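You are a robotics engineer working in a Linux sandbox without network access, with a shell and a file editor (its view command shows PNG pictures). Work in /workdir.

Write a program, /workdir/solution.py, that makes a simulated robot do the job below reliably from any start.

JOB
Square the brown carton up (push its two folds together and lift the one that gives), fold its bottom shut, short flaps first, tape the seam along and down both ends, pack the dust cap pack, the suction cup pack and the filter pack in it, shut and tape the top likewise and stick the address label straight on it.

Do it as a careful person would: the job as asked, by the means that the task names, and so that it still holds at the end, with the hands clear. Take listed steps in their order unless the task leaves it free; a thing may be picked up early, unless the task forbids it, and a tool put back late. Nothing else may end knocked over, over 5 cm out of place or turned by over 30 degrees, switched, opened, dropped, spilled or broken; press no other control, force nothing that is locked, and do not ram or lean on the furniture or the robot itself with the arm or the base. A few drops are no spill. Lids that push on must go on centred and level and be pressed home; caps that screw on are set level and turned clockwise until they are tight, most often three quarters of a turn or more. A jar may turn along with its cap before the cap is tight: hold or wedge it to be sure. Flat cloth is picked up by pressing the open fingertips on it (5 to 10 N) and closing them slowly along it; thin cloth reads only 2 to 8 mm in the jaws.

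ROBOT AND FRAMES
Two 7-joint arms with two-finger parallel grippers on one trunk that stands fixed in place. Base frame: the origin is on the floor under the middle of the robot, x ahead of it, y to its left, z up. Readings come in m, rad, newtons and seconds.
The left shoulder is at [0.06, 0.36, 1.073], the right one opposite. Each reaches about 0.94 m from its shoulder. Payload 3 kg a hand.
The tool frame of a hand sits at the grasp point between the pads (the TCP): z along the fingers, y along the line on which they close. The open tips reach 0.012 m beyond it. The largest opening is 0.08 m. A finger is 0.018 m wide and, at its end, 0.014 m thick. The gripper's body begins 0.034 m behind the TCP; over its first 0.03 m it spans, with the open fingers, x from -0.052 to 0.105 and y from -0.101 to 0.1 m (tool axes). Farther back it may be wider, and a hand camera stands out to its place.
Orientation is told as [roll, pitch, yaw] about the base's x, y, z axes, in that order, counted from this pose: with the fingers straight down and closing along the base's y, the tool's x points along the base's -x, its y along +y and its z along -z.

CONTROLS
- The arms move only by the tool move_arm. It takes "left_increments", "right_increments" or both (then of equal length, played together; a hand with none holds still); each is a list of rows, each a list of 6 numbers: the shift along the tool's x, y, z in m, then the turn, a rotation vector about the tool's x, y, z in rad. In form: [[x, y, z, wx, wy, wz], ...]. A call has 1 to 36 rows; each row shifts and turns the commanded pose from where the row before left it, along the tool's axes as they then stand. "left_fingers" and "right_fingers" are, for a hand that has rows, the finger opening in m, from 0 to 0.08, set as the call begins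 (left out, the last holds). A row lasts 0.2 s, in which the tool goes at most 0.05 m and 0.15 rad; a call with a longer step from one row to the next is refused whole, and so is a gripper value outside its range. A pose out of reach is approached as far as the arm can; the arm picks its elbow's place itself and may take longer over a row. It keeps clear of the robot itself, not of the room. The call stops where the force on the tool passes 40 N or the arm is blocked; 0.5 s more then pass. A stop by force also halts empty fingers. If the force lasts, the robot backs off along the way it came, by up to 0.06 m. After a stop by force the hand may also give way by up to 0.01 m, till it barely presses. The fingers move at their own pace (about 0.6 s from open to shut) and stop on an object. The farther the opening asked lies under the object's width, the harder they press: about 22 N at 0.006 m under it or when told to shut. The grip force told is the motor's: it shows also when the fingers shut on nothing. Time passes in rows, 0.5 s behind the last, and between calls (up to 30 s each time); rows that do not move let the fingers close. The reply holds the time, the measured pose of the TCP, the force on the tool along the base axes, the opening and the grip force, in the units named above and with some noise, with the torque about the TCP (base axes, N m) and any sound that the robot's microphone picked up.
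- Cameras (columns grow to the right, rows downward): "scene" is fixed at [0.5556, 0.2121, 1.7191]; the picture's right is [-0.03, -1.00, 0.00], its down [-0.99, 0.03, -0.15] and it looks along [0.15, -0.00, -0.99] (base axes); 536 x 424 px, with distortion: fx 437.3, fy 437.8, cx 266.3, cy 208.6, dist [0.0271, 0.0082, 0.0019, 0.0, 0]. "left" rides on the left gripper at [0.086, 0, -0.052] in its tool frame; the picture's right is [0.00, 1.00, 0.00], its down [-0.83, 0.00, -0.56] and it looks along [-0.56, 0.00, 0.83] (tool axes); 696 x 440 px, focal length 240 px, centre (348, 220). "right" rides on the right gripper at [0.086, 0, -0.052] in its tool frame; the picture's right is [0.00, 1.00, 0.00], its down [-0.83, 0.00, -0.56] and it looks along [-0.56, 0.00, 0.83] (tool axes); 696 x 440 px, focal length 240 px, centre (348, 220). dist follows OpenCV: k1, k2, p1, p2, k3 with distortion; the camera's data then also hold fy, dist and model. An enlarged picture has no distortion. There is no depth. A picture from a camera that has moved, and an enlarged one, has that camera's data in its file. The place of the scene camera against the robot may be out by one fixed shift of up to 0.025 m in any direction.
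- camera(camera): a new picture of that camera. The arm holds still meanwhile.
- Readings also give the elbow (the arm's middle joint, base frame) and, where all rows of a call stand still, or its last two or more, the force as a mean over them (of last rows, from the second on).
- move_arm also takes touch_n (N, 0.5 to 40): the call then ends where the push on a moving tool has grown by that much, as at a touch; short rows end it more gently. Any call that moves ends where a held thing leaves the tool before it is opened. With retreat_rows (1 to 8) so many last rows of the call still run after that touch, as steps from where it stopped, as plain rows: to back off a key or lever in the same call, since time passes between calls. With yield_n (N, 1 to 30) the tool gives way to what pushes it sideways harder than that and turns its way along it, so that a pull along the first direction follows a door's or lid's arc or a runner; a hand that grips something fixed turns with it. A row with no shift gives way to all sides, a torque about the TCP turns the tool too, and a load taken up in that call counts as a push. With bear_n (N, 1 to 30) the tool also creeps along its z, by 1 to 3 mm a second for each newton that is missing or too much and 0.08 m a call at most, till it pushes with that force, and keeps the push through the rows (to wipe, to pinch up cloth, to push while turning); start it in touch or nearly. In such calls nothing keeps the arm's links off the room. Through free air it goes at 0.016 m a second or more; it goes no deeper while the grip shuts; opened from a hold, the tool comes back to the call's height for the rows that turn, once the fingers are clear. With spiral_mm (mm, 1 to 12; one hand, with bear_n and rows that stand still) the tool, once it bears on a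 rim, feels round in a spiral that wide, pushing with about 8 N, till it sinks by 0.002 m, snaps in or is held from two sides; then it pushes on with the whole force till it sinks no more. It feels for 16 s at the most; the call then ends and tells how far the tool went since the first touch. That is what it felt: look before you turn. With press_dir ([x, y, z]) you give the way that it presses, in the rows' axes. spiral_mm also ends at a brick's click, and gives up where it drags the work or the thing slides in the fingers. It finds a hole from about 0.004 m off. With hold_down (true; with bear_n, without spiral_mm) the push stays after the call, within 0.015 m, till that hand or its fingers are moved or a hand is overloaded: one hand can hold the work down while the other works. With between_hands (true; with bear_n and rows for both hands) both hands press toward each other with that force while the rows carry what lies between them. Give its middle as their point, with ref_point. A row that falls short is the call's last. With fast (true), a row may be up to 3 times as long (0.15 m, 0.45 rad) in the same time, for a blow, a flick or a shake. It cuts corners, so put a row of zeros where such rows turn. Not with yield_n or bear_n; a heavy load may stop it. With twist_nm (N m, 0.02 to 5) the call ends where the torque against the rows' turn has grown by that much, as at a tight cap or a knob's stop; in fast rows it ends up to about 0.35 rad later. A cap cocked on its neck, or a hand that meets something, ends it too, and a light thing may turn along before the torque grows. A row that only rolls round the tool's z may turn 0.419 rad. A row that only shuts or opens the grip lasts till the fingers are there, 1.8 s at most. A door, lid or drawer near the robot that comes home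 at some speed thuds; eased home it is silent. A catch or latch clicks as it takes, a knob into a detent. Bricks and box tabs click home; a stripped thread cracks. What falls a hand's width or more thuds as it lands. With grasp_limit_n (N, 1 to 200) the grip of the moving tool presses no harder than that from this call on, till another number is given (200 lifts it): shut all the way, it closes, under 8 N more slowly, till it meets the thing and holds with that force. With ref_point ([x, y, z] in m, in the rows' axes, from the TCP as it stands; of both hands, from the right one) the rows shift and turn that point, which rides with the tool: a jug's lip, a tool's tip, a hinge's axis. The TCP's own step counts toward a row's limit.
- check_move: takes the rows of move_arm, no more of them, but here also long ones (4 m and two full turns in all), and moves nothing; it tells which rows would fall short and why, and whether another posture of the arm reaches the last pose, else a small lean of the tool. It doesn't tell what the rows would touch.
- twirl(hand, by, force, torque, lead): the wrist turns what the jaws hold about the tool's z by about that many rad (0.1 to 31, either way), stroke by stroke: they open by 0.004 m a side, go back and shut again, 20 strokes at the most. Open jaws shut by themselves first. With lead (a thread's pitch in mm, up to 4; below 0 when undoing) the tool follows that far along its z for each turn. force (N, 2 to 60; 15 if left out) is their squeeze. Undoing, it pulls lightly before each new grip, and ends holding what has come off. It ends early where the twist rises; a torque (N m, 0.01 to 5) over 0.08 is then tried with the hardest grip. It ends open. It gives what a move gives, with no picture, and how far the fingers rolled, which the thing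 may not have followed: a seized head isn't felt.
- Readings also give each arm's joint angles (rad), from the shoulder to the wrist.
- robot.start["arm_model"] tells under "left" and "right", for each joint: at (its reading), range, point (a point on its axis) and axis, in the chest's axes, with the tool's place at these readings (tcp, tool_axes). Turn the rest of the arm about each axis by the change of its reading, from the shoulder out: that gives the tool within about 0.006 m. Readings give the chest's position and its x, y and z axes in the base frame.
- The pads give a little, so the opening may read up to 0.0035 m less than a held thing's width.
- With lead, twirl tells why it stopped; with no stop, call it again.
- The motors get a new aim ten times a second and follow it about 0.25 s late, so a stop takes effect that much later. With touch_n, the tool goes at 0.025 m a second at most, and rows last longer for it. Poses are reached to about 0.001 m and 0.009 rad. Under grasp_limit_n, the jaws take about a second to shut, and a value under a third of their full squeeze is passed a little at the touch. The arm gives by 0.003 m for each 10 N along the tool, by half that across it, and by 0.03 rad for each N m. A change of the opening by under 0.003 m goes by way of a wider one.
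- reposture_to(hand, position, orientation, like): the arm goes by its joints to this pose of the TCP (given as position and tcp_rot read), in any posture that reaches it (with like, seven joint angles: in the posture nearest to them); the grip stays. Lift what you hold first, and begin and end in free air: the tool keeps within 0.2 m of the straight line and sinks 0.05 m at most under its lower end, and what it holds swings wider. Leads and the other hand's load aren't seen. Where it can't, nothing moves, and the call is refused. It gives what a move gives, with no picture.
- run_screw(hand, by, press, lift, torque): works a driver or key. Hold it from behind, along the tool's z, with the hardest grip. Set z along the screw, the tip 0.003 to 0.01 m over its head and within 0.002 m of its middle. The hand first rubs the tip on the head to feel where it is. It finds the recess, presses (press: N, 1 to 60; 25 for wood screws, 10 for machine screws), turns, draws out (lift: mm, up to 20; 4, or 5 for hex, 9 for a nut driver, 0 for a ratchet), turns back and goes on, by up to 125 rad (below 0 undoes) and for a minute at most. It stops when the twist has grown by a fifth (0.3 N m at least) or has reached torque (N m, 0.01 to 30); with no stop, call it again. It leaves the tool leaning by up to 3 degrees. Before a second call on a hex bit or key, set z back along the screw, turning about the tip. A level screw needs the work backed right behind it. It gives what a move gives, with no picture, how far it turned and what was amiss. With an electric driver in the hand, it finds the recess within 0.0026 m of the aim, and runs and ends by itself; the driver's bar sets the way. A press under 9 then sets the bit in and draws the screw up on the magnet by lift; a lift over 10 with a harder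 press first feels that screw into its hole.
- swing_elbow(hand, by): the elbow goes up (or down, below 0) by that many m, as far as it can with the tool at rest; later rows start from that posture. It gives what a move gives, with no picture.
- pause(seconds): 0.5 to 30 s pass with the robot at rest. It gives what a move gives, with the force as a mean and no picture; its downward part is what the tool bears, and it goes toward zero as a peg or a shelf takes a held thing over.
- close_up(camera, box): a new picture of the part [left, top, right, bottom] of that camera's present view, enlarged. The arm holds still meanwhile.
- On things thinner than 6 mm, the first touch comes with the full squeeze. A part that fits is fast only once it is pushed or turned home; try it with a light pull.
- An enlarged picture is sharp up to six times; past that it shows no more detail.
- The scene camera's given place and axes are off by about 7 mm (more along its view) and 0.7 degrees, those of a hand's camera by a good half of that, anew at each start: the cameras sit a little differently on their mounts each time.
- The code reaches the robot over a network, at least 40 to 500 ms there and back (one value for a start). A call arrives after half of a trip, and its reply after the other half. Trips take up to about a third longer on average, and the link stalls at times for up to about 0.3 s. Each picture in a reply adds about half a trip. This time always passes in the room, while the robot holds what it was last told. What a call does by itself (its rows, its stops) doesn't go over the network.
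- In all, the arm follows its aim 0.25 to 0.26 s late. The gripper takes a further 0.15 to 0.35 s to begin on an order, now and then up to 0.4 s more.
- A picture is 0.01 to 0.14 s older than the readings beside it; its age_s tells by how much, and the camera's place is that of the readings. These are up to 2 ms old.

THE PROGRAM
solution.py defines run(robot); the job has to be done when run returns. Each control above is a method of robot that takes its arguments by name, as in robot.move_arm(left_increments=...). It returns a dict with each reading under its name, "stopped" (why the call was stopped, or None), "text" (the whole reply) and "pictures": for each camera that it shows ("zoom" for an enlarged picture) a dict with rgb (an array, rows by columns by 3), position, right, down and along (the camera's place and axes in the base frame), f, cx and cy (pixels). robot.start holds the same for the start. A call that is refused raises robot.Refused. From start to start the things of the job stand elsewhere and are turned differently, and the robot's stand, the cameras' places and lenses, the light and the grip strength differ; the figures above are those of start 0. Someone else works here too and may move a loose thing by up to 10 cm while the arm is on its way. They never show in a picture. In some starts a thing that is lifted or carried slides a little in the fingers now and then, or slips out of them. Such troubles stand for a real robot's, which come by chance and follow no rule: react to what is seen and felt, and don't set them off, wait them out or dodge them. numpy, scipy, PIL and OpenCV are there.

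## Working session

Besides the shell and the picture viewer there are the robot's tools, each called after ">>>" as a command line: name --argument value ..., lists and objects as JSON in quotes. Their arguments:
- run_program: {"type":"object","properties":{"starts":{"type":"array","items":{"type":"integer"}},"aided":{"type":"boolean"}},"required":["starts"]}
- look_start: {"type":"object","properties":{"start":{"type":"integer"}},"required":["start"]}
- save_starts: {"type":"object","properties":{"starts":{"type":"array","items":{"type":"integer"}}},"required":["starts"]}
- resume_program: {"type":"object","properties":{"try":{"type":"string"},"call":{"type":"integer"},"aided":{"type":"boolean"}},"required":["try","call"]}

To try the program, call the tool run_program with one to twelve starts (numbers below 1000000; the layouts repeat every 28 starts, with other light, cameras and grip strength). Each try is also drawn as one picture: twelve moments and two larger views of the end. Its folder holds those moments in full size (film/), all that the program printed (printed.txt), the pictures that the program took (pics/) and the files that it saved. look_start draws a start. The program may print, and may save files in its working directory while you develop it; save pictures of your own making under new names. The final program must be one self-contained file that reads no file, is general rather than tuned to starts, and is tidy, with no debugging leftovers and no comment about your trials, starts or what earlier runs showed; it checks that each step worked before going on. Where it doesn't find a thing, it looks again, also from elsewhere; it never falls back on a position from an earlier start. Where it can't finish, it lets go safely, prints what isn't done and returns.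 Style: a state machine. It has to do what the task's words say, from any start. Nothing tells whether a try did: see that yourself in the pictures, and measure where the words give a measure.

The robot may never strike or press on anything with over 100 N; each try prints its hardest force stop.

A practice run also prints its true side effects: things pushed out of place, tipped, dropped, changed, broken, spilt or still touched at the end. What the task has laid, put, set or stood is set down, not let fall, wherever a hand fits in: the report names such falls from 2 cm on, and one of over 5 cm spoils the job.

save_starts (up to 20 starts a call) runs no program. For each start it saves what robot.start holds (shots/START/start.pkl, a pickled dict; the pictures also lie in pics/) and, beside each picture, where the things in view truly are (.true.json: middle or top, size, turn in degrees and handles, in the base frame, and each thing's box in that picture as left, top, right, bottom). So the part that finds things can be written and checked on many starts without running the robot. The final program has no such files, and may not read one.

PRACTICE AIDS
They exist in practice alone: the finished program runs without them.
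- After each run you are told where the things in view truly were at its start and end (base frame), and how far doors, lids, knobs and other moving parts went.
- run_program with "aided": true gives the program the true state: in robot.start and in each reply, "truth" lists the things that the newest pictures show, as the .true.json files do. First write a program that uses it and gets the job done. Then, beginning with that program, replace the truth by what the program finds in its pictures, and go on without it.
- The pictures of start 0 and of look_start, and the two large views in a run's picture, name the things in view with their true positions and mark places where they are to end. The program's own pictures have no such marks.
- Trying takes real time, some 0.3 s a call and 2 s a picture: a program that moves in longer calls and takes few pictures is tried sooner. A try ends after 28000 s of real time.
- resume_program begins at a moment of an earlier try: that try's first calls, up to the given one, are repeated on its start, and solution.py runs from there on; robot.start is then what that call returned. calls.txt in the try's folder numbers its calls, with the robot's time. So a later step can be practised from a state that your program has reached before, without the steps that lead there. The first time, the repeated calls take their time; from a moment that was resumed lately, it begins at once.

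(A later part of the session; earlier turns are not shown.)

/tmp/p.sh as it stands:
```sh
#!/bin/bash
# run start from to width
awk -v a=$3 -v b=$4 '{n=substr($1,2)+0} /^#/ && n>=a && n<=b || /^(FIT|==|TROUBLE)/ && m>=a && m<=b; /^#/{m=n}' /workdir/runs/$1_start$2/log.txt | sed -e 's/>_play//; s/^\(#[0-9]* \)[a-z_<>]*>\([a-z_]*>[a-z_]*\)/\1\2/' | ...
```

>>> run_program --starts '[100,107,112,113,116,117,118,119,120,121,124,127]' --aided true

```text
start 100: the program ran to its end; ended at 1516 s after 574 calls; force stops 1, the hardest at 42 N; side effects: none; picture: runs/097_start100/film.png
truly, at the start (base frame, m): dust cap pack middle [0.708, -0.02, 0.76], turned -30.0 degrees; brown carton inside top [0.742, 0.341, 0.818], turned -128.0 degrees; suction cup pack middle [0.85, -0.109, 0.758], turned 35.0 degrees; filter pack middle [0.634, -0.13, 0.756], turned 29.0 degrees; address label middle [0.851, 0.021, 0.815], turned -89.0 degrees; brown carton back bottom flap middle [0.615, 0.249, 0.751], turned to 0.0 degrees (shut 90.0, open 0.0); brown carton right bottom flap middle [0.597, 0.219, 0.744], turned to -0.0 degrees (shut 90.0, open 0.0); brown carton front bottom flap middle [0.707, 0.368, 0.742], turned to 0.0 degrees (shut 90.0, open 0.0); brown carton left bottom flap middle [0.731, 0.394, 0.748], turned to 0.0 degrees (shut 90.0, open 0.0); brown carton back wall middle [0.684, 0.197, 0.751], turned to 178.0 degrees (shut 90.0, open 0.0); brown carton right wall middle [0.662, 0.169, 0.744], turned to 2.0 degrees (shut 90.0, open 0.0); brown carton left wall middle [0.797, 0.343, 0.748], turned to 2.0 degrees (shut 90.0, open 0.0); brown carton right top flap middle [0.728, 0.119, 0.744], turned to -0.0 degrees (shut 90.0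, open 0.0); brown carton back top flap middle [0.752, 0.144, 0.751], turned to 0.0 degrees (shut 90.0, open 0.0)
truly, at the end (base frame, m): brown carton middle [0.578, 0.26, 0.79], turned 31.0 degrees; address label middle [0.624, 0.167, 0.84], turned -58.0 degrees; red tape gun middle [0.761, 0.659, 0.769], turned -26.0 degrees; brown carton front top flap middle [0.597, 0.227, 0.838], turned to 90.2 degrees (shut 90.0, open 0.0)
truly, parts that move: brown carton back bottom flap turns from 90 (shut) to 0 (open) degrees: 0 at the start, 0 to 90.3 on the way, 90 at the end; brown carton right bottom flap turns from 90 (shut) to 0 (open) degrees: -0 at the start, -0 to 125.5 on the way, 89.7 at the end; brown carton front bottom flap turns from 90 (shut) to 0 (open) degrees: 0 at the start, -0.9 to 90.3 on the way, 90 at the end; brown carton left bottom flap turns from 90 (shut) to 0 (open) degrees: 0 at the start, 0 to 126.4 on the way, 89.7 at the end; brown carton back wall turns from 90 (shut) to 0 (open) degrees: 178 at the start, 49.4 to 178 on the way, 91.3 at the end; brown carton right wall turns from 90 (shut) to 0 (open) degrees: 2 at the start, 2 to 130.6 on the way, 88.7 at the end; brown carton left wall turns from 90 (shut) to 0 (open) degrees: 2 at the start, 2 to 130.6 on the way, 88.7 at the end; brown carton right top flap turns from 90 (shut) to 0 (open) degrees: -0 at the start, -0 to 124.8 on the way, 90 at the end
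; done; 5; calls; 574; ##########################; #138 fold_left: stopped in row 26 (left hand): the force on the to; #203 fetch_gun: stopped in row 26 (left hand): the held thing left

start 107: the program ran to its end; ended at 1270 s after 524 calls; force stops 0; side effects: none; picture: runs/097_start107/film.png
truly, at the start (base frame, m): dust cap pack middle [0.655, -0.074, 0.76], turned 82.0 degrees; brown carton inside top [0.622, 0.31, 0.818], turned -94.0 degrees; suction cup pack middle [0.864, -0.116, 0.758], turned -101.0 degrees; filter pack middle [0.785, -0.115, 0.756], turned 81.0 degrees; address label middle [0.818, 0.03, 0.815], turned -105.0 degrees; brown carton left bottom flap middle [0.584, 0.348, 0.748], turned to 0.0 degrees (shut 90.0, open 0.0); brown carton front bottom flap middle [0.578, 0.313, 0.742], turned to 0.0 degrees (shut 90.0, open 0.0); brown carton left wall middle [0.666, 0.343, 0.748], turned to 2.0 degrees (shut 90.0, open 0.0); brown carton back bottom flap middle [0.569, 0.164, 0.751], turned to 0.0 degrees (shut 90.0, open 0.0); brown carton left top flap middle [0.748, 0.338, 0.748], turned to 0.0 degrees (shut 90.0, open 0.0); brown carton right bottom flap middle [0.57, 0.128, 0.744], turned to -0.0 degrees (shut 90.0, open 0.0); brown carton back wall middle [0.655, 0.158, 0.751], turned to 178.0 degrees (shut 90.0, open 0.0); brown carton front top flap middle [0.75, 0.303, 0.742], turned to 0.0 degrees (shut 90.0, open 0.0); label feeder middle [0.843, 0.023, 0.777], turned -105.0 degrees; brown carton right wall middle [0.653, 0.123, 0.744], turned to 2.0 degrees (shut 90.0, open 0.0); brown carton back top flap middle [0.741, 0.153, 0.751], turned to 0.0 degrees (shut 90.0, open 0.0)
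truly, at the end (base frame, m): brown carton middle [0.579, 0.333, 0.79], turned 32.0 degrees; address label middle [0.629, 0.24, 0.84], turned -57.0 degrees; brown carton front top flap middle [0.6, 0.301, 0.838], turned to 90.1 degrees (shut 90.0, open 0.0); red tape gun middle [0.739, 0.646, 0.769], turned -19.0 degrees; brown carton right top flap middle [0.686, 0.307, 0.834], turned to 89.9 degrees (shut 90.0, open 0.0); brown carton right wall middle [0.718, 0.328, 0.79], turned to 87.6 degrees (shut 90.0, open 0.0); brown carton left top flap middle [0.559, 0.232, 0.834], turned to 89.9 degrees (shut 90.0, open 0.0); brown carton back top flap middle [0.645, 0.238, 0.838], turned to 90.2 degrees (shut 90.0, open 0.0)
truly, parts that move: brown carton left bottom flap turns from 90 (shut) to 0 (open) degrees: 0 at the start, 0 to 114.5 on the way, 89.7 at the end; brown carton front bottom flap turns from 90 (shut) to 0 (open) degrees: 0 at the start, 0 to 90.3 on the way, 90 at the end; brown carton left wall turns from 90 (shut) to 0 (open) degrees: 2 at the start, 2 to 131 on the way, 87.5 at the end; brown carton back bottom flap turns from 90 (shut) to 0 (open) degrees: 0 at the start, 0 to 90.3 on the way, 90 at the end; brown carton left top flap turns from 90 (shut) to 0 (open) degrees: 0 at the start, 0 to 118.6 on the way, 89.9 at the end; brown carton right bottom flap turns from 90 (shut) to 0 (open) degrees: -0 at the start, -0 to 124.7 on the way, 89.7 at the end; brown carton back wall turns from 90 (shut) to 0 (open) degrees: 178 at the start, 49 to 178 on the way, 92.4 at the end; brown carton front top flap turns from 90 (shut) to 0 (open) degrees: 0 at the start, -81.4 to 90.3 on the way, 90.1 at the end
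; done; 5; calls; 524; ##########################

start 112: the program ran to its end; ended at 1374 s after 570 calls; force stops 0; side effects: none; picture: runs/097_start112/film.png
truly, at the start (base frame, m): brown carton middle [0.686, 0.379, 0.742], turned -57.0 degrees; dust cap pack middle [0.656, 0.03, 0.76], turned -29.0 degrees; brown carton inside top [0.65, 0.356, 0.818], turned -57.0 degrees; suction cup pack middle [0.898, 0.153, 0.758], turned -148.0 degrees; filter pack middle [0.612, -0.076, 0.756], turned 0.0 degrees; address label middle [0.841, -0.001, 0.815], turned -83.0 degrees; brown carton left bottom flap middle [0.597, 0.364, 0.748], turned to 0.0 degrees (shut 90.0, open 0.0); brown carton front bottom flap middle [0.613, 0.332, 0.742], turned to 0.0 degrees (shut 90.0, open 0.0); brown carton left wall middle [0.666, 0.409, 0.748], turned to 2.0 degrees (shut 90.0, open 0.0); brown carton left top flap middle [0.735, 0.454, 0.748], turned to 0.0 degrees (shut 90.0, open 0.0); brown carton right bottom flap middle [0.718, 0.179, 0.744], turned to -0.0 degrees (shut 90.0, open 0.0); label feeder middle [0.867, 0.002, 0.777], turned -83.0 degrees; brown carton back bottom flap middle [0.695, 0.207, 0.751], turned to 0.0 degrees (shut 90.0, open 0.0); brown carton front top flap middle [0.758, 0.427, 0.742], turned to 0.0 degrees (shut 90.0, open 0.0); brown carton back wall middle [0.768, 0.254, 0.751], turned to 178.0 degrees (shut 90.0, open 0.0); brown carton back top flap middle [0.84, 0.301, 0.751], turned to 0.0 degrees (shut 90.0, open 0.0)
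truly, at the end (base frame, m): brown carton middle [0.574, 0.262, 0.79], turned 34.0 degrees; address label middle [0.622, 0.168, 0.84], turned -57.0 degrees; red tape gun middle [0.75, 0.598, 0.769], turned -1.0 degrees; brown carton front top flap middle [0.595, 0.23, 0.838], turned to 90.2 degrees (shut 90.0, open 0.0); brown carton right top flap middle [0.678, 0.239, 0.834], turned to 90.0 degrees (shut 90.0, open 0.0)
truly, parts that move: brown carton left bottom flap turns from 90 (shut) to 0 (open) degrees: 0 at the start, 0 to 129.5 on the way, 89.7 at the end; brown carton front bottom flap turns from 90 (shut) to 0 (open) degrees: 0 at the start, 0 to 90.3 on the way, 90 at the end; brown carton left wall turns from 90 (shut) to 0 (open) degrees: 2 at the start, 2 to 135 on the way, 89.8 at the end; brown carton left top flap turns from 90 (shut) to 0 (open) degrees: 0 at the start, 0 to 108.2 on the way, 90 at the end; brown carton right bottom flap turns from 90 (shut) to 0 (open) degrees: -0 at the start, -0 to 112.4 on the way, 89.7 at the end; brown carton back bottom flap turns from 90 (shut) to 0 (open) degrees: 0 at the start, 0 to 90.3 on the way, 90 at the end; brown carton front top flap turns from 90 (shut) to 0 (open) degrees: 0 at the start, -77.7 to 90.3 on the way, 90.2 at the end; brown carton back wall turns from 90 (shut) to 0 (open) degrees: 178 at the start, 45 to 178 on the way, 90.2 at the end
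; done; 5; calls; 570; ##########################; #62 clear_packs: stopped in row 5 (left hand): the held thing left ; #235 return_gun: stopped in row 8 (left hand): the held thing left ; #349 pack: stopped in row 5 (left hand): the held thing left ; #499 return_gun: stopped in row 3 (left hand): the held thing left

start 113: the program ran to its end; ended at 1188 s after 482 calls; force stops 0; side effects: none; picture: runs/097_start113/film.png
truly, at the start (base frame, m): brown carton middle [0.659, 0.357, 0.742], turned -93.0 degrees; dust cap pack middle [0.589, 0.024, 0.76], turned 160.0 degrees; brown carton inside top [0.617, 0.36, 0.818], turned -93.0 degrees; suction cup pack middle [0.681, -0.024, 0.758], turned 86.0 degrees; filter pack middle [0.626, -0.15, 0.756], turned 7.0 degrees; address label middle [0.85, -0.05, 0.815], turned -92.0 degrees; brown carton left bottom flap middle [0.578, 0.397, 0.748], turned to 0.0 degrees (shut 90.0, open 0.0); brown carton front bottom flap middle [0.573, 0.362, 0.742], turned to 0.0 degrees (shut 90.0, open 0.0); brown carton right wall middle [0.648, 0.172, 0.744], turned to 2.0 degrees (shut 90.0, open 0.0); brown carton right bottom flap middle [0.566, 0.177, 0.744], turned to -0.0 degrees (shut 90.0, open 0.0); brown carton left wall middle [0.661, 0.392, 0.748], turned to 2.0 degrees (shut 90.0, open 0.0); brown carton back wall middle [0.65, 0.208, 0.751], turned to 178.0 degrees (shut 90.0, open 0.0); brown carton right top flap middle [0.731, 0.168, 0.744], turned to -0.0 degrees (shut 90.0, open 0.0); brown carton back bottom flap middle [0.564, 0.212, 0.751], turned to 0.0 degrees (shut 90.0, open 0.0); label feeder middle [0.876, -0.051, 0.777], turned -92.0 degrees; brown carton back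 top flap middle [0.736, 0.203, 0.751], turned to 0.0 degrees (shut 90.0, open 0.0)
truly, at the end (base frame, m): brown carton middle [0.581, 0.26, 0.79], turned 30.0 degrees; address label middle [0.626, 0.167, 0.84], turned -58.0 degrees; red tape gun middle [0.781, 0.604, 0.769], turned -6.0 degrees; brown carton front top flap middle [0.6, 0.227, 0.838], turned to 90.2 degrees (shut 90.0, open 0.0)
truly, parts that move: brown carton left bottom flap turns from 90 (shut) to 0 (open) degrees: 0 at the start, 0 to 115.4 on the way, 89.7 at the end; brown carton front bottom flap turns from 90 (shut) to 0 (open) degrees: 0 at the start, 0 to 90.3 on the way, 90 at the end; brown carton right wall turns from 90 (shut) to 0 (open) degrees: 2 at the start, 2 to 132.3 on the way, 87.7 at the end; brown carton right bottom flap turns from 90 (shut) to 0 (open) degrees: -0 at the start, -0 to 127.2 on the way, 89.7 at the end; brown carton left wall turns from 90 (shut) to 0 (open) degrees: 2 at the start, 2 to 132.3 on the way, 87.7 at the end; brown carton back wall turns from 90 (shut) to 0 (open) degrees: 178 at the start, 47.7 to 178 on the way, 92.3 at the end; brown carton right top flap turns from 90 (shut) to 0 (open) degrees: -0 at the start, -0 to 117.8 on the way, 89.9 at the end; brown carton back bottom flap turns from 90 (shut) to 0 (open) degrees: 0 at the start, 0 to 90.3 on the way, 90 at the end
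; done; 5; calls; 482; ##########################

start 116: the program ran to its end; ended at 1366 s after 490 calls; force stops 0; side effects: none; picture: runs/097_start116/film.png
truly, at the start (base frame, m): dust cap pack middle [0.579, -0.117, 0.76], turned -101.0 degrees; brown carton inside top [0.678, 0.38, 0.818], turned -90.0 degrees; suction cup pack middle [0.694, -0.044, 0.758], turned 160.0 degrees; filter pack middle [0.719, -0.151, 0.756], turned 85.0 degrees; address label middle [0.855, -0.005, 0.815], turned -90.0 degrees; brown carton left bottom flap middle [0.638, 0.415, 0.748], turned to 0.0 degrees (shut 90.0, open 0.0); brown carton front bottom flap middle [0.634, 0.38, 0.742], turned to 0.0 degrees (shut 90.0, open 0.0); brown carton back bottom flap middle [0.634, 0.23, 0.751], turned to 0.0 degrees (shut 90.0, open 0.0); brown carton left wall middle [0.72, 0.415, 0.748], turned to 2.0 degrees (shut 90.0, open 0.0); brown carton right bottom flap middle [0.638, 0.195, 0.744], turned to -0.0 degrees (shut 90.0, open 0.0); brown carton back wall middle [0.72, 0.23, 0.751], turned to 178.0 degrees (shut 90.0, open 0.0); brown carton left top flap middle [0.803, 0.415, 0.748], turned to 0.0 degrees (shut 90.0, open 0.0); brown carton right wall middle [0.72, 0.194, 0.744], turned to 2.0 degrees (shut 90.0, open 0.0); brown carton front top flap middle [0.806, 0.38, 0.742], turned to 0.0 degrees (shut 90.0, open 0.0); red tape gun middle [0.734, 0.621, 0.769], turned -10.0 degrees; brown carton back top flap middle [0.806, 0.23, 0.751], turned to 0.0 degrees (shut 90.0, open 0.0)
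truly, at the end (base frame, m): brown carton middle [0.585, 0.263, 0.79], turned 32.0 degrees; address label middle [0.629, 0.168, 0.84], turned -58.0 degrees; red tape gun middle [0.731, 0.62, 0.769], turned -10.0 degrees; brown carton front top flap middle [0.605, 0.231, 0.838], turned to 90.1 degrees (shut 90.0, open 0.0)
truly, parts that move: brown carton left bottom flap turns from 90 (shut) to 0 (open) degrees: 0 at the start, 0 to 121.2 on the way, 89.7 at the end; brown carton front bottom flap turns from 90 (shut) to 0 (open) degrees: 0 at the start, 0 to 90.3 on the way, 90 at the end; brown carton back bottom flap turns from 90 (shut) to 0 (open) degrees: 0 at the start, 0 to 90.3 on the way, 90 at the end; brown carton left wall turns from 90 (shut) to 0 (open) degrees: 2 at the start, 2 to 135 on the way, 89.4 at the end; brown carton right bottom flap turns from 90 (shut) to 0 (open) degrees: -0 at the start, -0 to 117.2 on the way, 89.7 at the end; brown carton back wall turns from 90 (shut) to 0 (open) degrees: 178 at the start, 45 to 178 on the way, 90.6 at the end; brown carton left top flap turns from 90 (shut) to 0 (open) degrees: 0 at the start, 0 to 114.9 on the way, 89.9 at the end; brown carton right wall turns from 90 (shut) to 0 (open) degrees: 2 at the start, 2 to 135 on the way, 89.4 at the end
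; done; 5; calls; 490; ##########################

start 117: the program ran to its end; ended at 1485 s after 583 calls; force stops 0; side effects: none; picture: runs/097_start117/film.png
truly, at the start (base frame, m): dust cap pack middle [0.695, 0.039, 0.76], turned 131.0 degrees; brown carton inside top [0.7, 0.397, 0.818], turned -107.0 degrees; suction cup pack middle [0.91, 0.203, 0.758], turned 164.0 degrees; filter pack middle [0.803, -0.082, 0.756], turned 179.0 degrees; address label middle [0.898, 0.046, 0.815], turned -69.0 degrees; brown carton back bottom flap middle [0.613, 0.267, 0.751], turned to 0.0 degrees (shut 90.0, open 0.0); brown carton front bottom flap middle [0.658, 0.41, 0.742], turned to 0.0 degrees (shut 90.0, open 0.0); brown carton left bottom flap middle [0.672, 0.443, 0.748], turned to 0.0 degrees (shut 90.0, open 0.0); brown carton right bottom flap middle [0.606, 0.233, 0.744], turned to -0.0 degrees (shut 90.0, open 0.0); brown carton back wall middle [0.695, 0.242, 0.751], turned to 178.0 degrees (shut 90.0, open 0.0); brown carton left wall middle [0.751, 0.418, 0.748], turned to 2.0 degrees (shut 90.0, open 0.0); brown carton right wall middle [0.685, 0.208, 0.744], turned to 2.0 degrees (shut 90.0, open 0.0)
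truly, at the end (base frame, m): brown carton middle [0.636, 0.225, 0.79], turned 30.0 degrees; address label middle [0.684, 0.133, 0.84], turned -58.0 degrees; red tape gun middle [0.813, 0.708, 0.769], turned -10.0 degrees
truly, parts that move: brown carton back bottom flap turns from 90 (shut) to 0 (open) degrees: 0 at the start, -0.4 to 90.3 on the way, 90 at the end; brown carton front bottom flap turns from 90 (shut) to 0 (open) degrees: 0 at the start, -0.5 to 90.3 on the way, 90 at the end; brown carton left bottom flap turns from 90 (shut) to 0 (open) degrees: 0 at the start, 0 to 122 on the way, 89.7 at the end; brown carton right bottom flap turns from 90 (shut) to 0 (open) degrees: -0 at the start, -0 to 119.1 on the way, 89.7 at the end; brown carton back wall turns from 90 (shut) to 0 (open) degrees: 178 at the start, 49 to 178 on the way, 92.4 at the end; brown carton left wall turns from 90 (shut) to 0 (open) degrees: 2 at the start, 2 to 131 on the way, 87.6 at the end; brown carton right wall turns from 90 (shut) to 0 (open) degrees: 2 at the start, 2 to 131 on the way, 87.6 at the end; brown carton right top flap turns from 90 (shut) to 0 (open) degrees: -0 at the start, -0 to 118.2 on the way, 90 at the end
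; done; 5; calls; 583; ##########################; #364 pack: stopped in row 5 (right hand): the held thing left; #398 pack: stopped in row 5 (left hand): the held thing left

start 118: the program ran to its end; ended at 1415 s after 591 calls; force stops 0; side effects: none; picture: runs/097_start118/film.png
truly, at the start (base frame, m): dust cap pack middle [0.804, -0.121, 0.76], turned 115.0 degrees; brown carton inside top [0.607, 0.323, 0.818], turned -89.0 degrees; suction cup pack middle [0.892, 0.176, 0.758], turned -130.0 degrees; filter pack middle [0.685, 0.005, 0.756], turned 23.0 degrees; address label middle [0.863, 0.021, 0.815], turned -84.0 degrees; brown carton left bottom flap middle [0.566, 0.358, 0.748], turned to 0.0 degrees (shut 90.0, open 0.0); brown carton front bottom flap middle [0.563, 0.322, 0.742], turned to 0.0 degrees (shut 90.0, open 0.0); brown carton left wall middle [0.649, 0.359, 0.748], turned to 2.0 degrees (shut 90.0, open 0.0); brown carton back bottom flap middle [0.565, 0.172, 0.751], turned to 0.0 degrees (shut 90.0, open 0.0); brown carton right bottom flap middle [0.57, 0.137, 0.744], turned to -0.0 degrees (shut 90.0, open 0.0); brown carton back wall middle [0.652, 0.174, 0.751], turned to 178.0 degrees (shut 90.0, open 0.0); brown carton left top flap middle [0.731, 0.36, 0.748], turned to 0.0 degrees (shut 90.0, open 0.0); brown carton front top flap middle [0.736, 0.325, 0.742], turned to 0.0 degrees (shut 90.0, open 0.0); brown carton right wall middle [0.652, 0.138, 0.744], turned to 2.0 degrees (shut 90.0, open 0.0); brown carton back top flap middle [0.738, 0.175, 0.751], turned to 0.0 degrees (shut 90.0, open 0.0)
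truly, at the end (base frame, m): brown carton middle [0.582, 0.265, 0.79], turned 31.0 degrees; address label middle [0.863, 0.021, 0.815], turned -84.0 degrees; red tape gun middle [0.715, 0.677, 0.789], turned -143.0 degrees
truly, parts that move: brown carton left bottom flap turns from 90 (shut) to 0 (open) degrees: 0 at the start, 0 to 124.3 on the way, 89.7 at the end; brown carton front bottom flap turns from 90 (shut) to 0 (open) degrees: 0 at the start, 0 to 90.3 on the way, 90 at the end; brown carton left wall turns from 90 (shut) to 0 (open) degrees: 2 at the start, 2 to 135 on the way, 88.6 at the end; brown carton back bottom flap turns from 90 (shut) to 0 (open) degrees: 0 at the start, -0.3 to 90.3 on the way, 90 at the end; brown carton right bottom flap turns from 90 (shut) to 0 (open) degrees: -0 at the start, -0 to 114.1 on the way, 89.7 at the end; brown carton back wall turns from 90 (shut) to 0 (open) degrees: 178 at the start, 45 to 178 on the way, 91.4 at the end; brown carton left top flap turns from 90 (shut) to 0 (open) degrees: 0 at the start, 0 to 114.3 on the way, 90 at the end; brown carton front top flap turns from 90 (shut) to 0 (open) degrees: 0 at the start, -80.7 to 90.3 on the way, 90.2 at the end
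; done; 3; calls; 591; #############; #352 pack: the filter pack is not in the hand; #373 pack: stopped in row 10 (left hand): the held thing left; #480 return_gun: stopped in row 23 (left hand): the held thing left; #541 right_fallen_gun: a pose was out of reach; #566 right_fallen_gun: a pose was out of reach; #591 right_fallen_gun: a pose was out of reach

start 119: the program ran to its end; ended at 1238 s after 512 calls; force stops 0; side effects: none; picture: runs/097_start119/film.png
truly, at the start (base frame, m): dust cap pack middle [0.728, 0.039, 0.76], turned 60.0 degrees; brown carton inside top [0.644, 0.338, 0.818], turned -78.0 degrees; suction cup pack middle [0.631, -0.127, 0.758], turned 54.0 degrees; filter pack middle [0.778, -0.101, 0.756], turned 44.0 degrees; address label middle [0.837, 0.048, 0.815], turned -93.0 degrees; brown carton left bottom flap middle [0.597, 0.364, 0.748], turned to 0.0 degrees (shut 90.0, open 0.0); brown carton front bottom flap middle [0.601, 0.329, 0.742], turned to 0.0 degrees (shut 90.0, open 0.0); brown carton left wall middle [0.678, 0.381, 0.748], turned to 2.0 degrees (shut 90.0, open 0.0); brown carton left top flap middle [0.759, 0.398, 0.748], turned to 0.0 degrees (shut 90.0, open 0.0); brown carton back bottom flap middle [0.633, 0.182, 0.751], turned to 0.0 degrees (shut 90.0, open 0.0); brown carton front top flap middle [0.77, 0.365, 0.742], turned to 0.0 degrees (shut 90.0, open 0.0); brown carton back wall middle [0.717, 0.2, 0.751], turned to 178.0 degrees (shut 90.0, open 0.0); brown carton right bottom flap middle [0.644, 0.149, 0.744], turned to -0.0 degrees (shut 90.0, open 0.0); red tape gun middle [0.727, 0.607, 0.769], turned -10.0 degrees; brown carton back top flap middle [0.801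, 0.218, 0.751], turned to 0.0 degrees (shut 90.0, open 0.0); label feeder middle [0.863, 0.047, 0.777], turned -93.0 degrees
truly, at the end (base frame, m): brown carton middle [0.581, 0.291, 0.79], turned 32.0 degrees; address label middle [0.633, 0.2, 0.84], turned -58.0 degrees; red tape gun middle [0.724, 0.608, 0.769], turned -10.0 degrees; brown carton front top flap middle [0.601, 0.259, 0.838], turned to 90.1 degrees (shut 90.0, open 0.0); brown carton right top flap middle [0.687, 0.265, 0.834], turned to 89.9 degrees (shut 90.0, open 0.0)
truly, parts that move: brown carton left bottom flap turns from 90 (shut) to 0 (open) degrees: 0 at the start, 0 to 114.3 on the way, 89.7 at the end; brown carton front bottom flap turns from 90 (shut) to 0 (open) degrees: 0 at the start, 0 to 90.3 on the way, 89.9 at the end; brown carton left wall turns from 90 (shut) to 0 (open) degrees: 2 at the start, 2 to 129.8 on the way, 87.6 at the end; brown carton left top flap turns from 90 (shut) to 0 (open) degrees: 0 at the start, 0 to 118.3 on the way, 89.9 at the end; brown carton back bottom flap turns from 90 (shut) to 0 (open) degrees: 0 at the start, 0 to 90.3 on the way, 89.9 at the end; brown carton front top flap turns from 90 (shut) to 0 (open) degrees: 0 at the start, -80.1 to 90.3 on the way, 90.1 at the end; brown carton back wall turns from 90 (shut) to 0 (open) degrees: 178 at the start, 50.2 to 178 on the way, 92.4 at the end; brown carton right bottom flap turns from 90 (shut) to 0 (open) degrees: -0 at the start, -0 to 128.1 on the way, 89.7 at the end
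; done; 5; calls; 512; ##########################

start 120: the program ran to its end; ended at 1297 s after 503 calls; force stops 0; side effects: none; picture: runs/097_start120/film.png
truly, at the start (base frame, m): dust cap pack middle [0.679, 0.056, 0.76], turned -109.0 degrees; brown carton inside top [0.675, 0.412, 0.818], turned -70.0 degrees; suction cup pack middle [0.779, 0.084, 0.758], turned 122.0 degrees; filter pack middle [0.683, -0.067, 0.756], turned 144.0 degrees; address label middle [0.912, 0.062, 0.815], turned -85.0 degrees; brown carton right bottom flap middle [0.7, 0.224, 0.744], turned to -0.0 degrees (shut 90.0, open 0.0); brown carton back bottom flap middle [0.685, 0.256, 0.751], turned to 0.0 degrees (shut 90.0, open 0.0); brown carton left bottom flap middle [0.625, 0.431, 0.748], turned to 0.0 degrees (shut 90.0, open 0.0); brown carton front bottom flap middle [0.634, 0.397, 0.742], turned to 0.0 degrees (shut 90.0, open 0.0); brown carton back wall middle [0.766, 0.285, 0.751], turned to 178.0 degrees (shut 90.0, open 0.0); label feeder middle [0.938, 0.064, 0.777], turned -85.0 degrees; brown carton left wall middle [0.703, 0.459, 0.748], turned to 2.0 degrees (shut 90.0, open 0.0)
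truly, at the end (base frame, m): brown carton middle [0.632, 0.222, 0.79], turned 32.0 degrees; address label middle [0.912, 0.062, 0.815], turned -85.0 degrees; red tape gun middle [0.646, 0.393, 0.781], turned 11.0 degrees; brown carton front top flap middle [0.652, 0.19, 0.838], turned to 90.2 degrees (shut 90.0, open 0.0); brown carton left top flap middle [0.611, 0.121, 0.834], turned to 90.0 degrees (shut 90.0, open 0.0); brown carton left wall middle [0.58, 0.099, 0.79], turned to 87.7 degrees (shut 90.0, open 0.0); brown carton right top flap middle [0.738, 0.197, 0.834], turned to 90.0 degrees (shut 90.0, open 0.0); brown carton right wall middle [0.77, 0.218, 0.79], turned to 87.7 degrees (shut 90.0, open 0.0); brown carton back top flap middle [0.698, 0.127, 0.838], turned to 90.3 degrees (shut 90.0, open 0.0); brown carton back wall middle [0.718, 0.095, 0.79], turned to 92.3 degrees (shut 90.0, open 0.0)
truly, parts that move: brown carton right bottom flap turns from 90 (shut) to 0 (open) degrees: -0 at the start, -0 to 126.3 on the way, 89.7 at the end; brown carton back bottom flap turns from 90 (shut) to 0 (open) degrees: 0 at the start, 0 to 90.3 on the way, 90 at the end; brown carton left bottom flap turns from 90 (shut) to 0 (open) degrees: 0 at the start, 0 to 112 on the way, 89.7 at the end; brown carton front bottom flap turns from 90 (shut) to 0 (open) degrees: 0 at the start, 0 to 90.3 on the way, 90 at the end; brown carton back wall turns from 90 (shut) to 0 (open) degrees: 178 at the start, 45 to 178 on the way, 92.3 at the end; brown carton left wall turns from 90 (shut) to 0 (open) degrees: 2 at the start, 2 to 135 on the way, 87.7 at the end; brown carton left top flap turns from 90 (shut) to 0 (open) degrees: 0 at the start, 0 to 117.6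 on the way, 90 at the end; brown carton front top flap turns from 90 (shut) to 0 (open) degrees: 0 at the start, -81.2 to 90.3 on the way, 90.2 at the end
; done; 3; calls; 503; #############; #31 align_carton: stopped in row 5 (left hand): the held thing left ; #465 tape: stopped in row 15 (left hand): the held thing left; #485 right_fallen_gun: the fingers have missed the handle; #503 right_fallen_gun: the fingers have missed the handle

start 121: the program ran to its end; ended at 1241 s after 514 calls; force stops 0; side effects: none; picture: runs/097_start121/film.png
truly, at the start (base frame, m): dust cap pack middle [0.615, -0.08, 0.76], turned -104.0 degrees; brown carton inside top [0.627, 0.379, 0.818], turned -66.0 degrees; suction cup pack middle [0.669, 0.033, 0.758], turned -137.0 degrees; filter pack middle [0.721, -0.098, 0.756], turned 7.0 degrees; address label middle [0.888, -0.02, 0.815], turned -95.0 degrees; brown carton left bottom flap middle [0.576, 0.395, 0.748], turned to 0.0 degrees (shut 90.0, open 0.0); brown carton front bottom flap middle [0.587, 0.361, 0.742], turned to 0.0 degrees (shut 90.0, open 0.0); brown carton left wall middle [0.651, 0.429, 0.748], turned to 2.0 degrees (shut 90.0, open 0.0); brown carton back bottom flap middle [0.649, 0.225, 0.751], turned to 0.0 degrees (shut 90.0, open 0.0); label feeder middle [0.914, -0.022, 0.777], turned -95.0 degrees; brown carton right bottom flap middle [0.667, 0.194, 0.744], turned to -0.0 degrees (shut 90.0, open 0.0); brown carton back wall middle [0.727, 0.26, 0.751], turned to 178.0 degrees (shut 90.0, open 0.0); brown carton left top flap middle [0.726, 0.463, 0.748], turned to 0.0 degrees (shut 90.0, open 0.0); brown carton front top flap middle [0.744, 0.432, 0.742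], turned to 0.0 degrees (shut 90.0, open 0.0); brown carton right wall middle [0.742, 0.228, 0.744], turned to 2.0 degrees (shut 90.0, open 0.0)
truly, at the end (base frame, m): brown carton middle [0.591, 0.26, 0.79], turned 32.0 degrees; address label middle [0.638, 0.166, 0.84], turned -58.0 degrees; red tape gun middle [0.759, 0.669, 0.769], turned -13.0 degrees; brown carton front top flap middle [0.611, 0.227, 0.838], turned to 90.2 degrees (shut 90.0, open 0.0)
truly, parts that move: brown carton left bottom flap turns from 90 (shut) to 0 (open) degrees: 0 at the start, 0 to 122.7 on the way, 89.7 at the end; brown carton front bottom flap turns from 90 (shut) to 0 (open) degrees: 0 at the start, 0 to 90.3 on the way, 90 at the end; brown carton left wall turns from 90 (shut) to 0 (open) degrees: 2 at the start, 2 to 135 on the way, 89.9 at the end; brown carton back bottom flap turns from 90 (shut) to 0 (open) degrees: 0 at the start, 0 to 90.3 on the way, 90 at the end; brown carton right bottom flap turns from 90 (shut) to 0 (open) degrees: -0 at the start, -0 to 114.9 on the way, 89.7 at the end; brown carton back wall turns from 90 (shut) to 0 (open) degrees: 178 at the start, 45 to 178 on the way, 90.1 at the end; brown carton left top flap turns from 90 (shut) to 0 (open) degrees: 0 at the start, 0 to 115.9 on the way, 89.9 at the end; brown carton front top flap turns from 90 (shut) to 0 (open) degrees: 0 at the start, -80.2 to 90.3 on the way, 90.2 at the end
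; done; 5; calls; 514; ##########################; #41 clear_packs: something is in the way of the fingers

start 124: the program ran to its end; ended at 1518 s after 636 calls; force stops 0; side effects: none; picture: runs/097_start124/film.png
truly, at the start (base frame, m): dust cap pack middle [0.766, -0.114, 0.76], turned -112.0 degrees; brown carton inside top [0.678, 0.38, 0.818], turned -90.0 degrees; suction cup pack middle [0.747, 0.069, 0.758], turned 101.0 degrees; filter pack middle [0.646, -0.03, 0.756], turned 41.0 degrees; address label middle [0.855, -0.005, 0.815], turned -90.0 degrees; brown carton front bottom flap middle [0.634, 0.38, 0.742], turned to 0.0 degrees (shut 90.0, open 0.0); brown carton left bottom flap middle [0.638, 0.415, 0.748], turned to 0.0 degrees (shut 90.0, open 0.0); brown carton right bottom flap middle [0.638, 0.195, 0.744], turned to -0.0 degrees (shut 90.0, open 0.0); brown carton back bottom flap middle [0.634, 0.23, 0.751], turned to 0.0 degrees (shut 90.0, open 0.0); brown carton right wall middle [0.72, 0.195, 0.744], turned to 2.0 degrees (shut 90.0, open 0.0); label feeder middle [0.881, -0.005, 0.777], turned -90.0 degrees; brown carton back wall middle [0.72, 0.23, 0.751], turned to 178.0 degrees (shut 90.0, open 0.0); brown carton left wall middle [0.72, 0.415, 0.748], turned to 2.0 degrees (shut 90.0, open 0.0); brown carton back top flap middle [0.806, 0.23, 0.751], turned to 0.0 degrees (shut 90.0, open 0.0); brown carton left top flap middle [0.802, 0.415, 0.748], turned to 0.0 degrees (shut 90.0, open 0.0); brown carton front top flap middle [0.806, 0.38, 0.742], turned to 0.0 degrees (shut 90.0, open 0.0)
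truly, at the end (base frame, m): brown carton middle [0.582, 0.263, 0.79], turned 33.0 degrees; address label middle [0.634, 0.17, 0.84], turned -57.0 degrees; red tape gun middle [0.62, 0.62, 0.827], turned -152.0 degrees; brown carton front top flap middle [0.603, 0.231, 0.838], turned to 90.1 degrees (shut 90.0, open 0.0)
truly, parts that move: brown carton front bottom flap turns from 90 (shut) to 0 (open) degrees: 0 at the start, 0 to 90.3 on the way, 90 at the end; brown carton left bottom flap turns from 90 (shut) to 0 (open) degrees: 0 at the start, 0 to 116.6 on the way, 89.7 at the end; brown carton right bottom flap turns from 90 (shut) to 0 (open) degrees: -0 at the start, -0 to 128.3 on the way, 89.7 at the end; brown carton back bottom flap turns from 90 (shut) to 0 (open) degrees: 0 at the start, 0 to 90.3 on the way, 90 at the end; brown carton right wall turns from 90 (shut) to 0 (open) degrees: 2 at the start, 2 to 90 on the way, 87.5 at the end; brown carton back wall turns from 90 (shut) to 0 (open) degrees: 178 at the start, 48.2 to 178 on the way, 92.5 at the end; brown carton left wall turns from 90 (shut) to 0 (open) degrees: 2 at the start, 2 to 131.8 on the way, 87.5 at the end; brown carton back top flap turns from 90 (shut) to 0 (open) degrees: 0 at the start, -1.8 to 90.3 on the way, 90.3 at the end
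; done; 5; calls; 636; ##########################; #151 fetch_gun: stopped in row 7 (left hand): the held thing left ; #364 pack: stopped in row 5 (left hand): the held thing left ; #476 return_gun: stopped in row 24 (left hand): the held thing left; #526 right_fallen_gun: the tape gun is not to be seen clearly; #536 right_fallen_gun: the tape gun is not to be seen; #587 tidy_gun: the tape gun is not to be seen clearly

start 127: the program ran to its end; ended at 1236 s after 515 calls; force stops 0; side effects: none; picture: runs/097_start127/film.png
truly, at the start (base frame, m): dust cap pack middle [0.624, 0.045, 0.76], turned 63.0 degrees; brown carton inside top [0.678, 0.38, 0.818], turned -90.0 degrees; suction cup pack middle [0.772, 0.07, 0.758], turned -77.0 degrees; filter pack middle [0.597, -0.084, 0.756], turned 128.0 degrees; address label middle [0.855, -0.005, 0.815], turned -90.0 degrees; brown carton left bottom flap middle [0.638, 0.415, 0.748], turned to 0.0 degrees (shut 90.0, open 0.0); brown carton front bottom flap middle [0.634, 0.38, 0.742], turned to 0.0 degrees (shut 90.0, open 0.0); brown carton left wall middle [0.72, 0.415, 0.748], turned to 2.0 degrees (shut 90.0, open 0.0); brown carton back bottom flap middle [0.634, 0.23, 0.751], turned to 0.0 degrees (shut 90.0, open 0.0); label feeder middle [0.881, -0.005, 0.777], turned -90.0 degrees; brown carton right bottom flap middle [0.638, 0.195, 0.744], turned to -0.0 degrees (shut 90.0, open 0.0); brown carton right wall middle [0.72, 0.195, 0.744], turned to 2.0 degrees (shut 90.0, open 0.0); brown carton back wall middle [0.72, 0.23, 0.751], turned to 178.0 degrees (shut 90.0, open 0.0); brown carton left top flap middle [0.802, 0.415, 0.748], turned to 0.0 degrees (shut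 90.0, open 0.0); red tape gun middle [0.734, 0.622, 0.769], turned -10.0 degrees; brown carton front top flap middle [0.806, 0.38, 0.742], turned to 0.0 degrees (shut 90.0, open 0.0)
truly, at the end (base frame, m): brown carton middle [0.587, 0.264, 0.79], turned 32.0 degrees; address label middle [0.635, 0.172, 0.84], turned -57.0 degrees; red tape gun middle [0.732, 0.621, 0.769], turned -10.0 degrees; brown carton front top flap middle [0.608, 0.232, 0.838], turned to 90.2 degrees (shut 90.0, open 0.0); brown carton right top flap middle [0.691, 0.238, 0.834], turned to 89.9 degrees (shut 90.0, open 0.0)
truly, parts that move: brown carton left bottom flap turns from 90 (shut) to 0 (open) degrees: 0 at the start, 0 to 125.6 on the way, 89.7 at the end; brown carton front bottom flap turns from 90 (shut) to 0 (open) degrees: 0 at the start, 0 to 90.3 on the way, 90 at the end; brown carton left wall turns from 90 (shut) to 0 (open) degrees: 2 at the start, 2 to 135 on the way, 89.4 at the end; brown carton back bottom flap turns from 90 (shut) to 0 (open) degrees: 0 at the start, 0 to 90.3 on the way, 90 at the end; brown carton right bottom flap turns from 90 (shut) to 0 (open) degrees: -0 at the start, -0 to 116.4 on the way, 89.7 at the end; brown carton right wall turns from 90 (shut) to 0 (open) degrees: 2 at the start, 2 to 135 on the way, 89.4 at the end; brown carton back wall turns from 90 (shut) to 0 (open) degrees: 178 at the start, 45 to 178 on the way, 90.6 at the end; brown carton left top flap turns from 90 (shut) to 0 (open) degrees: 0 at the start, 0 to 115.9 on the way, 89.9 at the end
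; done; 5; calls; 515; ##########################; #317 pack: the suction cup pack is not in the hand
```

```bash
cd /workdir; /tmp/p.sh 097 118 479 541 230 | grep -v "ease\|>travel\|grip L\|camera" | cut -c1-220; sed -n '/^GUN_/,/^def label_in/p' src/b3_find.py | head -80
```

```text
#479 tape>lay_tape L(271 225 135) F(-0.7 -0.5 0.0) g21.8 T-0.08 R(-33 -122 193) F(-0.6 0.4 0.5) g50.2
== #479 return_gun t=1163 real=703
#480 return_gun>put_gun_down L(437 360 71) F(-0.7 -0.8 4.8) g0.0 T-0.01 STOP stopped in row 23 (left hand): the held thing left the tool; the comma
TROUBLE #480 return_gun stopped in row 23 (left hand): the held thing left the tool; the commanded pose is now the measured one
#481 recover>let_go pause
#482 recover>let_go L(302 315 197) F(0.0 0.0 0.0) g12.3
#483 recover>let_go R(-41 -139 230) F(-0.4 0.5 -0.6) g62.2
== #487 right_fallen_gun t=1185 real=711
#488 travel>come L(120 241 289) F(-0.5 0.3 0.0) g79.7
FIT #489 gun_in  1 [0.664 0.616] 66.6 [0.5] cpu 6.0 guess [-54.  42.  67.] roll 180 tilt 176 err [-3.5 -0.9  0.6]
#490 travel>come L(210 331 211) F(0.7 1.0 -0.1) g79.7
#491 take_posture>reposture reposture_to
FIT #492 gun_in  1 [0.668 0.62 ] 66.5 [0.46] cpu 0.4 guess [ 4.  4. -0.] roll 180 tilt 176 err [0.8 3.  0.5]
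#493 slide_gun_to>slide_gun L(191 312 130) F(-1.1 -0.1 1.4) g79.7
#494 slide_gun>grip_gun L(190 315 26) F(-0.7 1.0 -0.5) g59.4
#495 slide_gun>grip_gun touch=8 L(194 311 -18) F(-0.4 0.9 0.3) g59.4
#497 slide_gun_to>slide_gun L(248 174 -18) F(0.5 1.9 3.2) g21.9
#499 slide_gun_to>slide_gun L(248 173 51) F(0.4 0.0 -0.3) g59.8
#500 travel>come L(233 196 210) F(-0.4 -0.6 1.0) g79.9
#501 take_posture>reposture reposture_to
FIT #502 gun_in  1 [0.691 0.517] 156.5 [0.47] cpu 0.4 guess [-2. -3.  0.] roll 180 tilt 176 err [-3.3  0.4  0.5]
#503 slide_gun_to>slide_gun L(246 171 129) F(-0.9 -1.1 -0.1) g79.9
#504 slide_gun>grip_gun L(246 173 27) F(-0.3 -0.4 1.1) g60.0
#505 slide_gun>grip_gun touch=8 L(246 171 -18) F(-0.6 -0.4 0.5) g60.0
#507 slide_gun_to>slide_gun L(287 206 -18) F(-0.0 1.5 1.6) g21.9
#508 slide_gun_to>slide_gun L(302 290 40) F(-0.4 1.1 -0.8) g21.9
#510 slide_gun_to>slide_gun L(313 353 65) F(-0.4 -0.6 -0.4) g59.9
#511 travel>come L(280 328 210) F(0.7 0.3 0.5) g79.8
#512 take_posture>reposture reposture_to
FIT #513 gun_in  1 [0.718 0.505] 238.2 [0.46] cpu 0.4 guess [ 53. -90.  38.] roll 180 tilt 176 err [-5.  -1.9  0.2]
#514 travel>come L(282 213 208) F(0.1 -0.5 -0.7) g79.8
#515 take_posture>reposture reposture_to
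FIT #516 gun_in  1 [0.72  0.505] 237.8 [0.47] cpu 0.4 guess [ 2.  0. -0.] roll 180 tilt 176 err [-3.2 -1.6 -0.2]
#517 slide_gun_to>slide_gun L(308 223 129) F(1.0 0.8 -1.1) g79.8
#518 slide_gun>grip_gun L(309 224 27) F(0.2 -0.1 -0.8) g59.9
#519 slide_gun>grip_gun touch=8 L(308 222 -18) F(0.3 -0.2 0.2) g59.9
#521 slide_gun_to>slide_gun L(286 206 -18) F(1.0 -1.6 2.2) g22.2
#522 slide_gun_to>slide_gun L(302 289 40) F(-0.5 -0.3 -3.4) g22.2
#524 slide_gun_to>slide_gun L(314 352 65) F(-0.9 0.5 -0.4) g60.0
#525 travel>come L(281 327 210) F(-0.6 -0.1 0.5) g79.8
#526 take_posture>reposture reposture_to
FIT #527 gun_in  1 [0.716 0.679] 215.7 [0.53] cpu 0.4 guess [51. 84. 16.] roll -90 tilt 90 err [ 0.6  2.4 -1.3]
#528 travel>come L(324 370 209) F(0.3 1.0 0.4) g79.8
#529 take_posture>reposture reposture_to
FIT #530 gun_in  1 [0.717 0.678] 217.0 [0.57] cpu 0.4 guess [ 1. -1.  1.] roll -90 tilt 90 err [1.8 1.5 0. ]
#531 slide_gun_to>slide_gun L(385 378 130) F(-0.4 -1.1 0.4) g79.8
#532 slide_gun>grip_gun L(384 378 21) F(-0.3 0.2 0.4) g60.1
#533 slide_gun>grip_gun touch=8 L(403 377 6) F(-0.1 -0.9 -0.2) g60.1 REACH (row 6: the arm is stretched; short by 0.006 m and 0.0 rad)
#534 slide_gun>grip_gun touch=8 L(403 377 6) F(0.2 -0.3 -0.4) g60.1 REACH (row 1: the arm is stretched; short by 0.005 m and 0.0 rad)
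#535 slide_gun>grip_gun touch=8 L(403 377 5) F(-0.4 0.9 1.3) g60.1 REACH (row 1: the arm is stretched; short by 0.004 m and 0.0 rad)
#536 grip_gun>raise_elbow swing_elbow
#537 grip_gun>raise_elbow swing_elbow
#538 grip_gun>raise_elbow swing_elbow
#539 grip_gun>raise_elbow swing_elbow
#540 slide_gun>grip_gun touch=8 L(403 377 5) F(-0.6 0.1 -0.7) g60.1 REACH (row 1: the arm is stretched; short by 0.005 m and 0.0 rad)
#541 slide_gun>grip_gun touch=8 L(403 377 4) F(-0.3 0.9 0.4) g60.1 REACH (row 1: the arm is stretched; short by 0.005 m and 0.0 rad)
TROUBLE #541 right_fallen_gun a pose was out of reach
GUN_EDGES = {ON_PLATE: np.vstack([ring(rectangle((-0.1525, -0.0215), (-0.0295, -0.0085), 0.037), REDDER, piece=0.045),
                                  disc(0.0345, 0.009, 0.057, 0.037, (REDDER - YELLOWER) / 2)]),
             ON_EDGE: np.vstack([ring(band((-0.1525, -0.026), (-0.0215, -0.026), 0.029), REDDER, piece=0.045),
                                 ring(band((0.025, -0.041), (0.072, -0.025), 0.05), YELLOWER)[::2],
                                 ring(band((0.105, -0.005), (0.145, -0.05), 0.05), YELLOWER)[::2]]),
             UPTURNED: np.vstack([ring(rectangle((-0.1535, -0.045), (0.008, 0.029), 0.033), REDDER, piece=0.045),
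                                  ring(PLATE, -YELLOWER, piece=0.07)])}
HELD_LABEL_EDGES = ring([(0.038, 0, 0.106), (-0.038, 0, 0.106), (-0.038, 0, -0.008), (0.038, 0, -0.008)], LIGHTER / 2,
                        piece=0.04, faces=(Y, -Y))
HANDLE_WIDTH, HANDLE_RIM, HANDLE_END = 0.022, -0.0068, vec(-0.0147, 0, -0.0118)
BESIDE_TAPE = np.linspace(0.036, 0.055, 9)
TABLE_EDGES = np.vstack([edge(0.9 * Y, 0 * Y, YELLOWER, piece=0.1), edge(0 * X, 0.4 * X, YELLOWER, piece=0.1)])


def mount_error(view, pose):
    """How the camera sits off its stated place, told by the open fingers' pads: shift in the tool frame, and roll."""
    def edges_at(errors):
        turns = Rotation.from_rotvec(-np.radians(errors[:, 3:]) * CAMERA_AXES[:, 2]).as_matrix()
        edges = np.repeat(PAD_EDGES[None], len(errors), axis=0)
        ends = (PAD_EDGES[:, :2] - CAMERA - errors[:, None, None, :3]) @ turns.transpose(0, 2, 1)[:, None] + CAMERA
        edges[:, :, :2], edges[:, :, 3:] = pose[0] + ends @ pose[1].T, -pose[1][:, 2]
        return edges

    steps = (0.0015, 0.0015, 0.0015, 1)
    error, contrast = refine([view], edges_at, candidates([view], edges_at, np.zeros(4), (0.014, 0.011, 0.015, 0), steps, 6), steps)
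    return error if contrast > 0.45 else None


def flat_in(views, guess, spans):
    steps = (0.006, 0.006, 3)
    places = candidates(views, lambda places: posed(SLIT_EDGES, places), (*guess.middle[:2], guess.yaw), spans, steps, 40)
    place, contrast = refine(views, lambda places: posed(FLAT_EDGES, places), places, steps, 0.0012 * len(views))
    return Block(place, place[2], FLAT), contrast


def gun_in(views, guess, spans, lies=()):
    fits = [(*locate(views, GUN_EDGES[lie], (*guess.middle[:2], guess.yaw), spans, (0.01, 0.01, 6)), lie) for lie in lies or [guess.lie]]
    place, contrast, lie = max(fits, key=lambda fit: fit[1])
    return Gun(place, place[2], lie), contrast


def label_in(views, guess, spans, tint=LIGHTER / 4):
```

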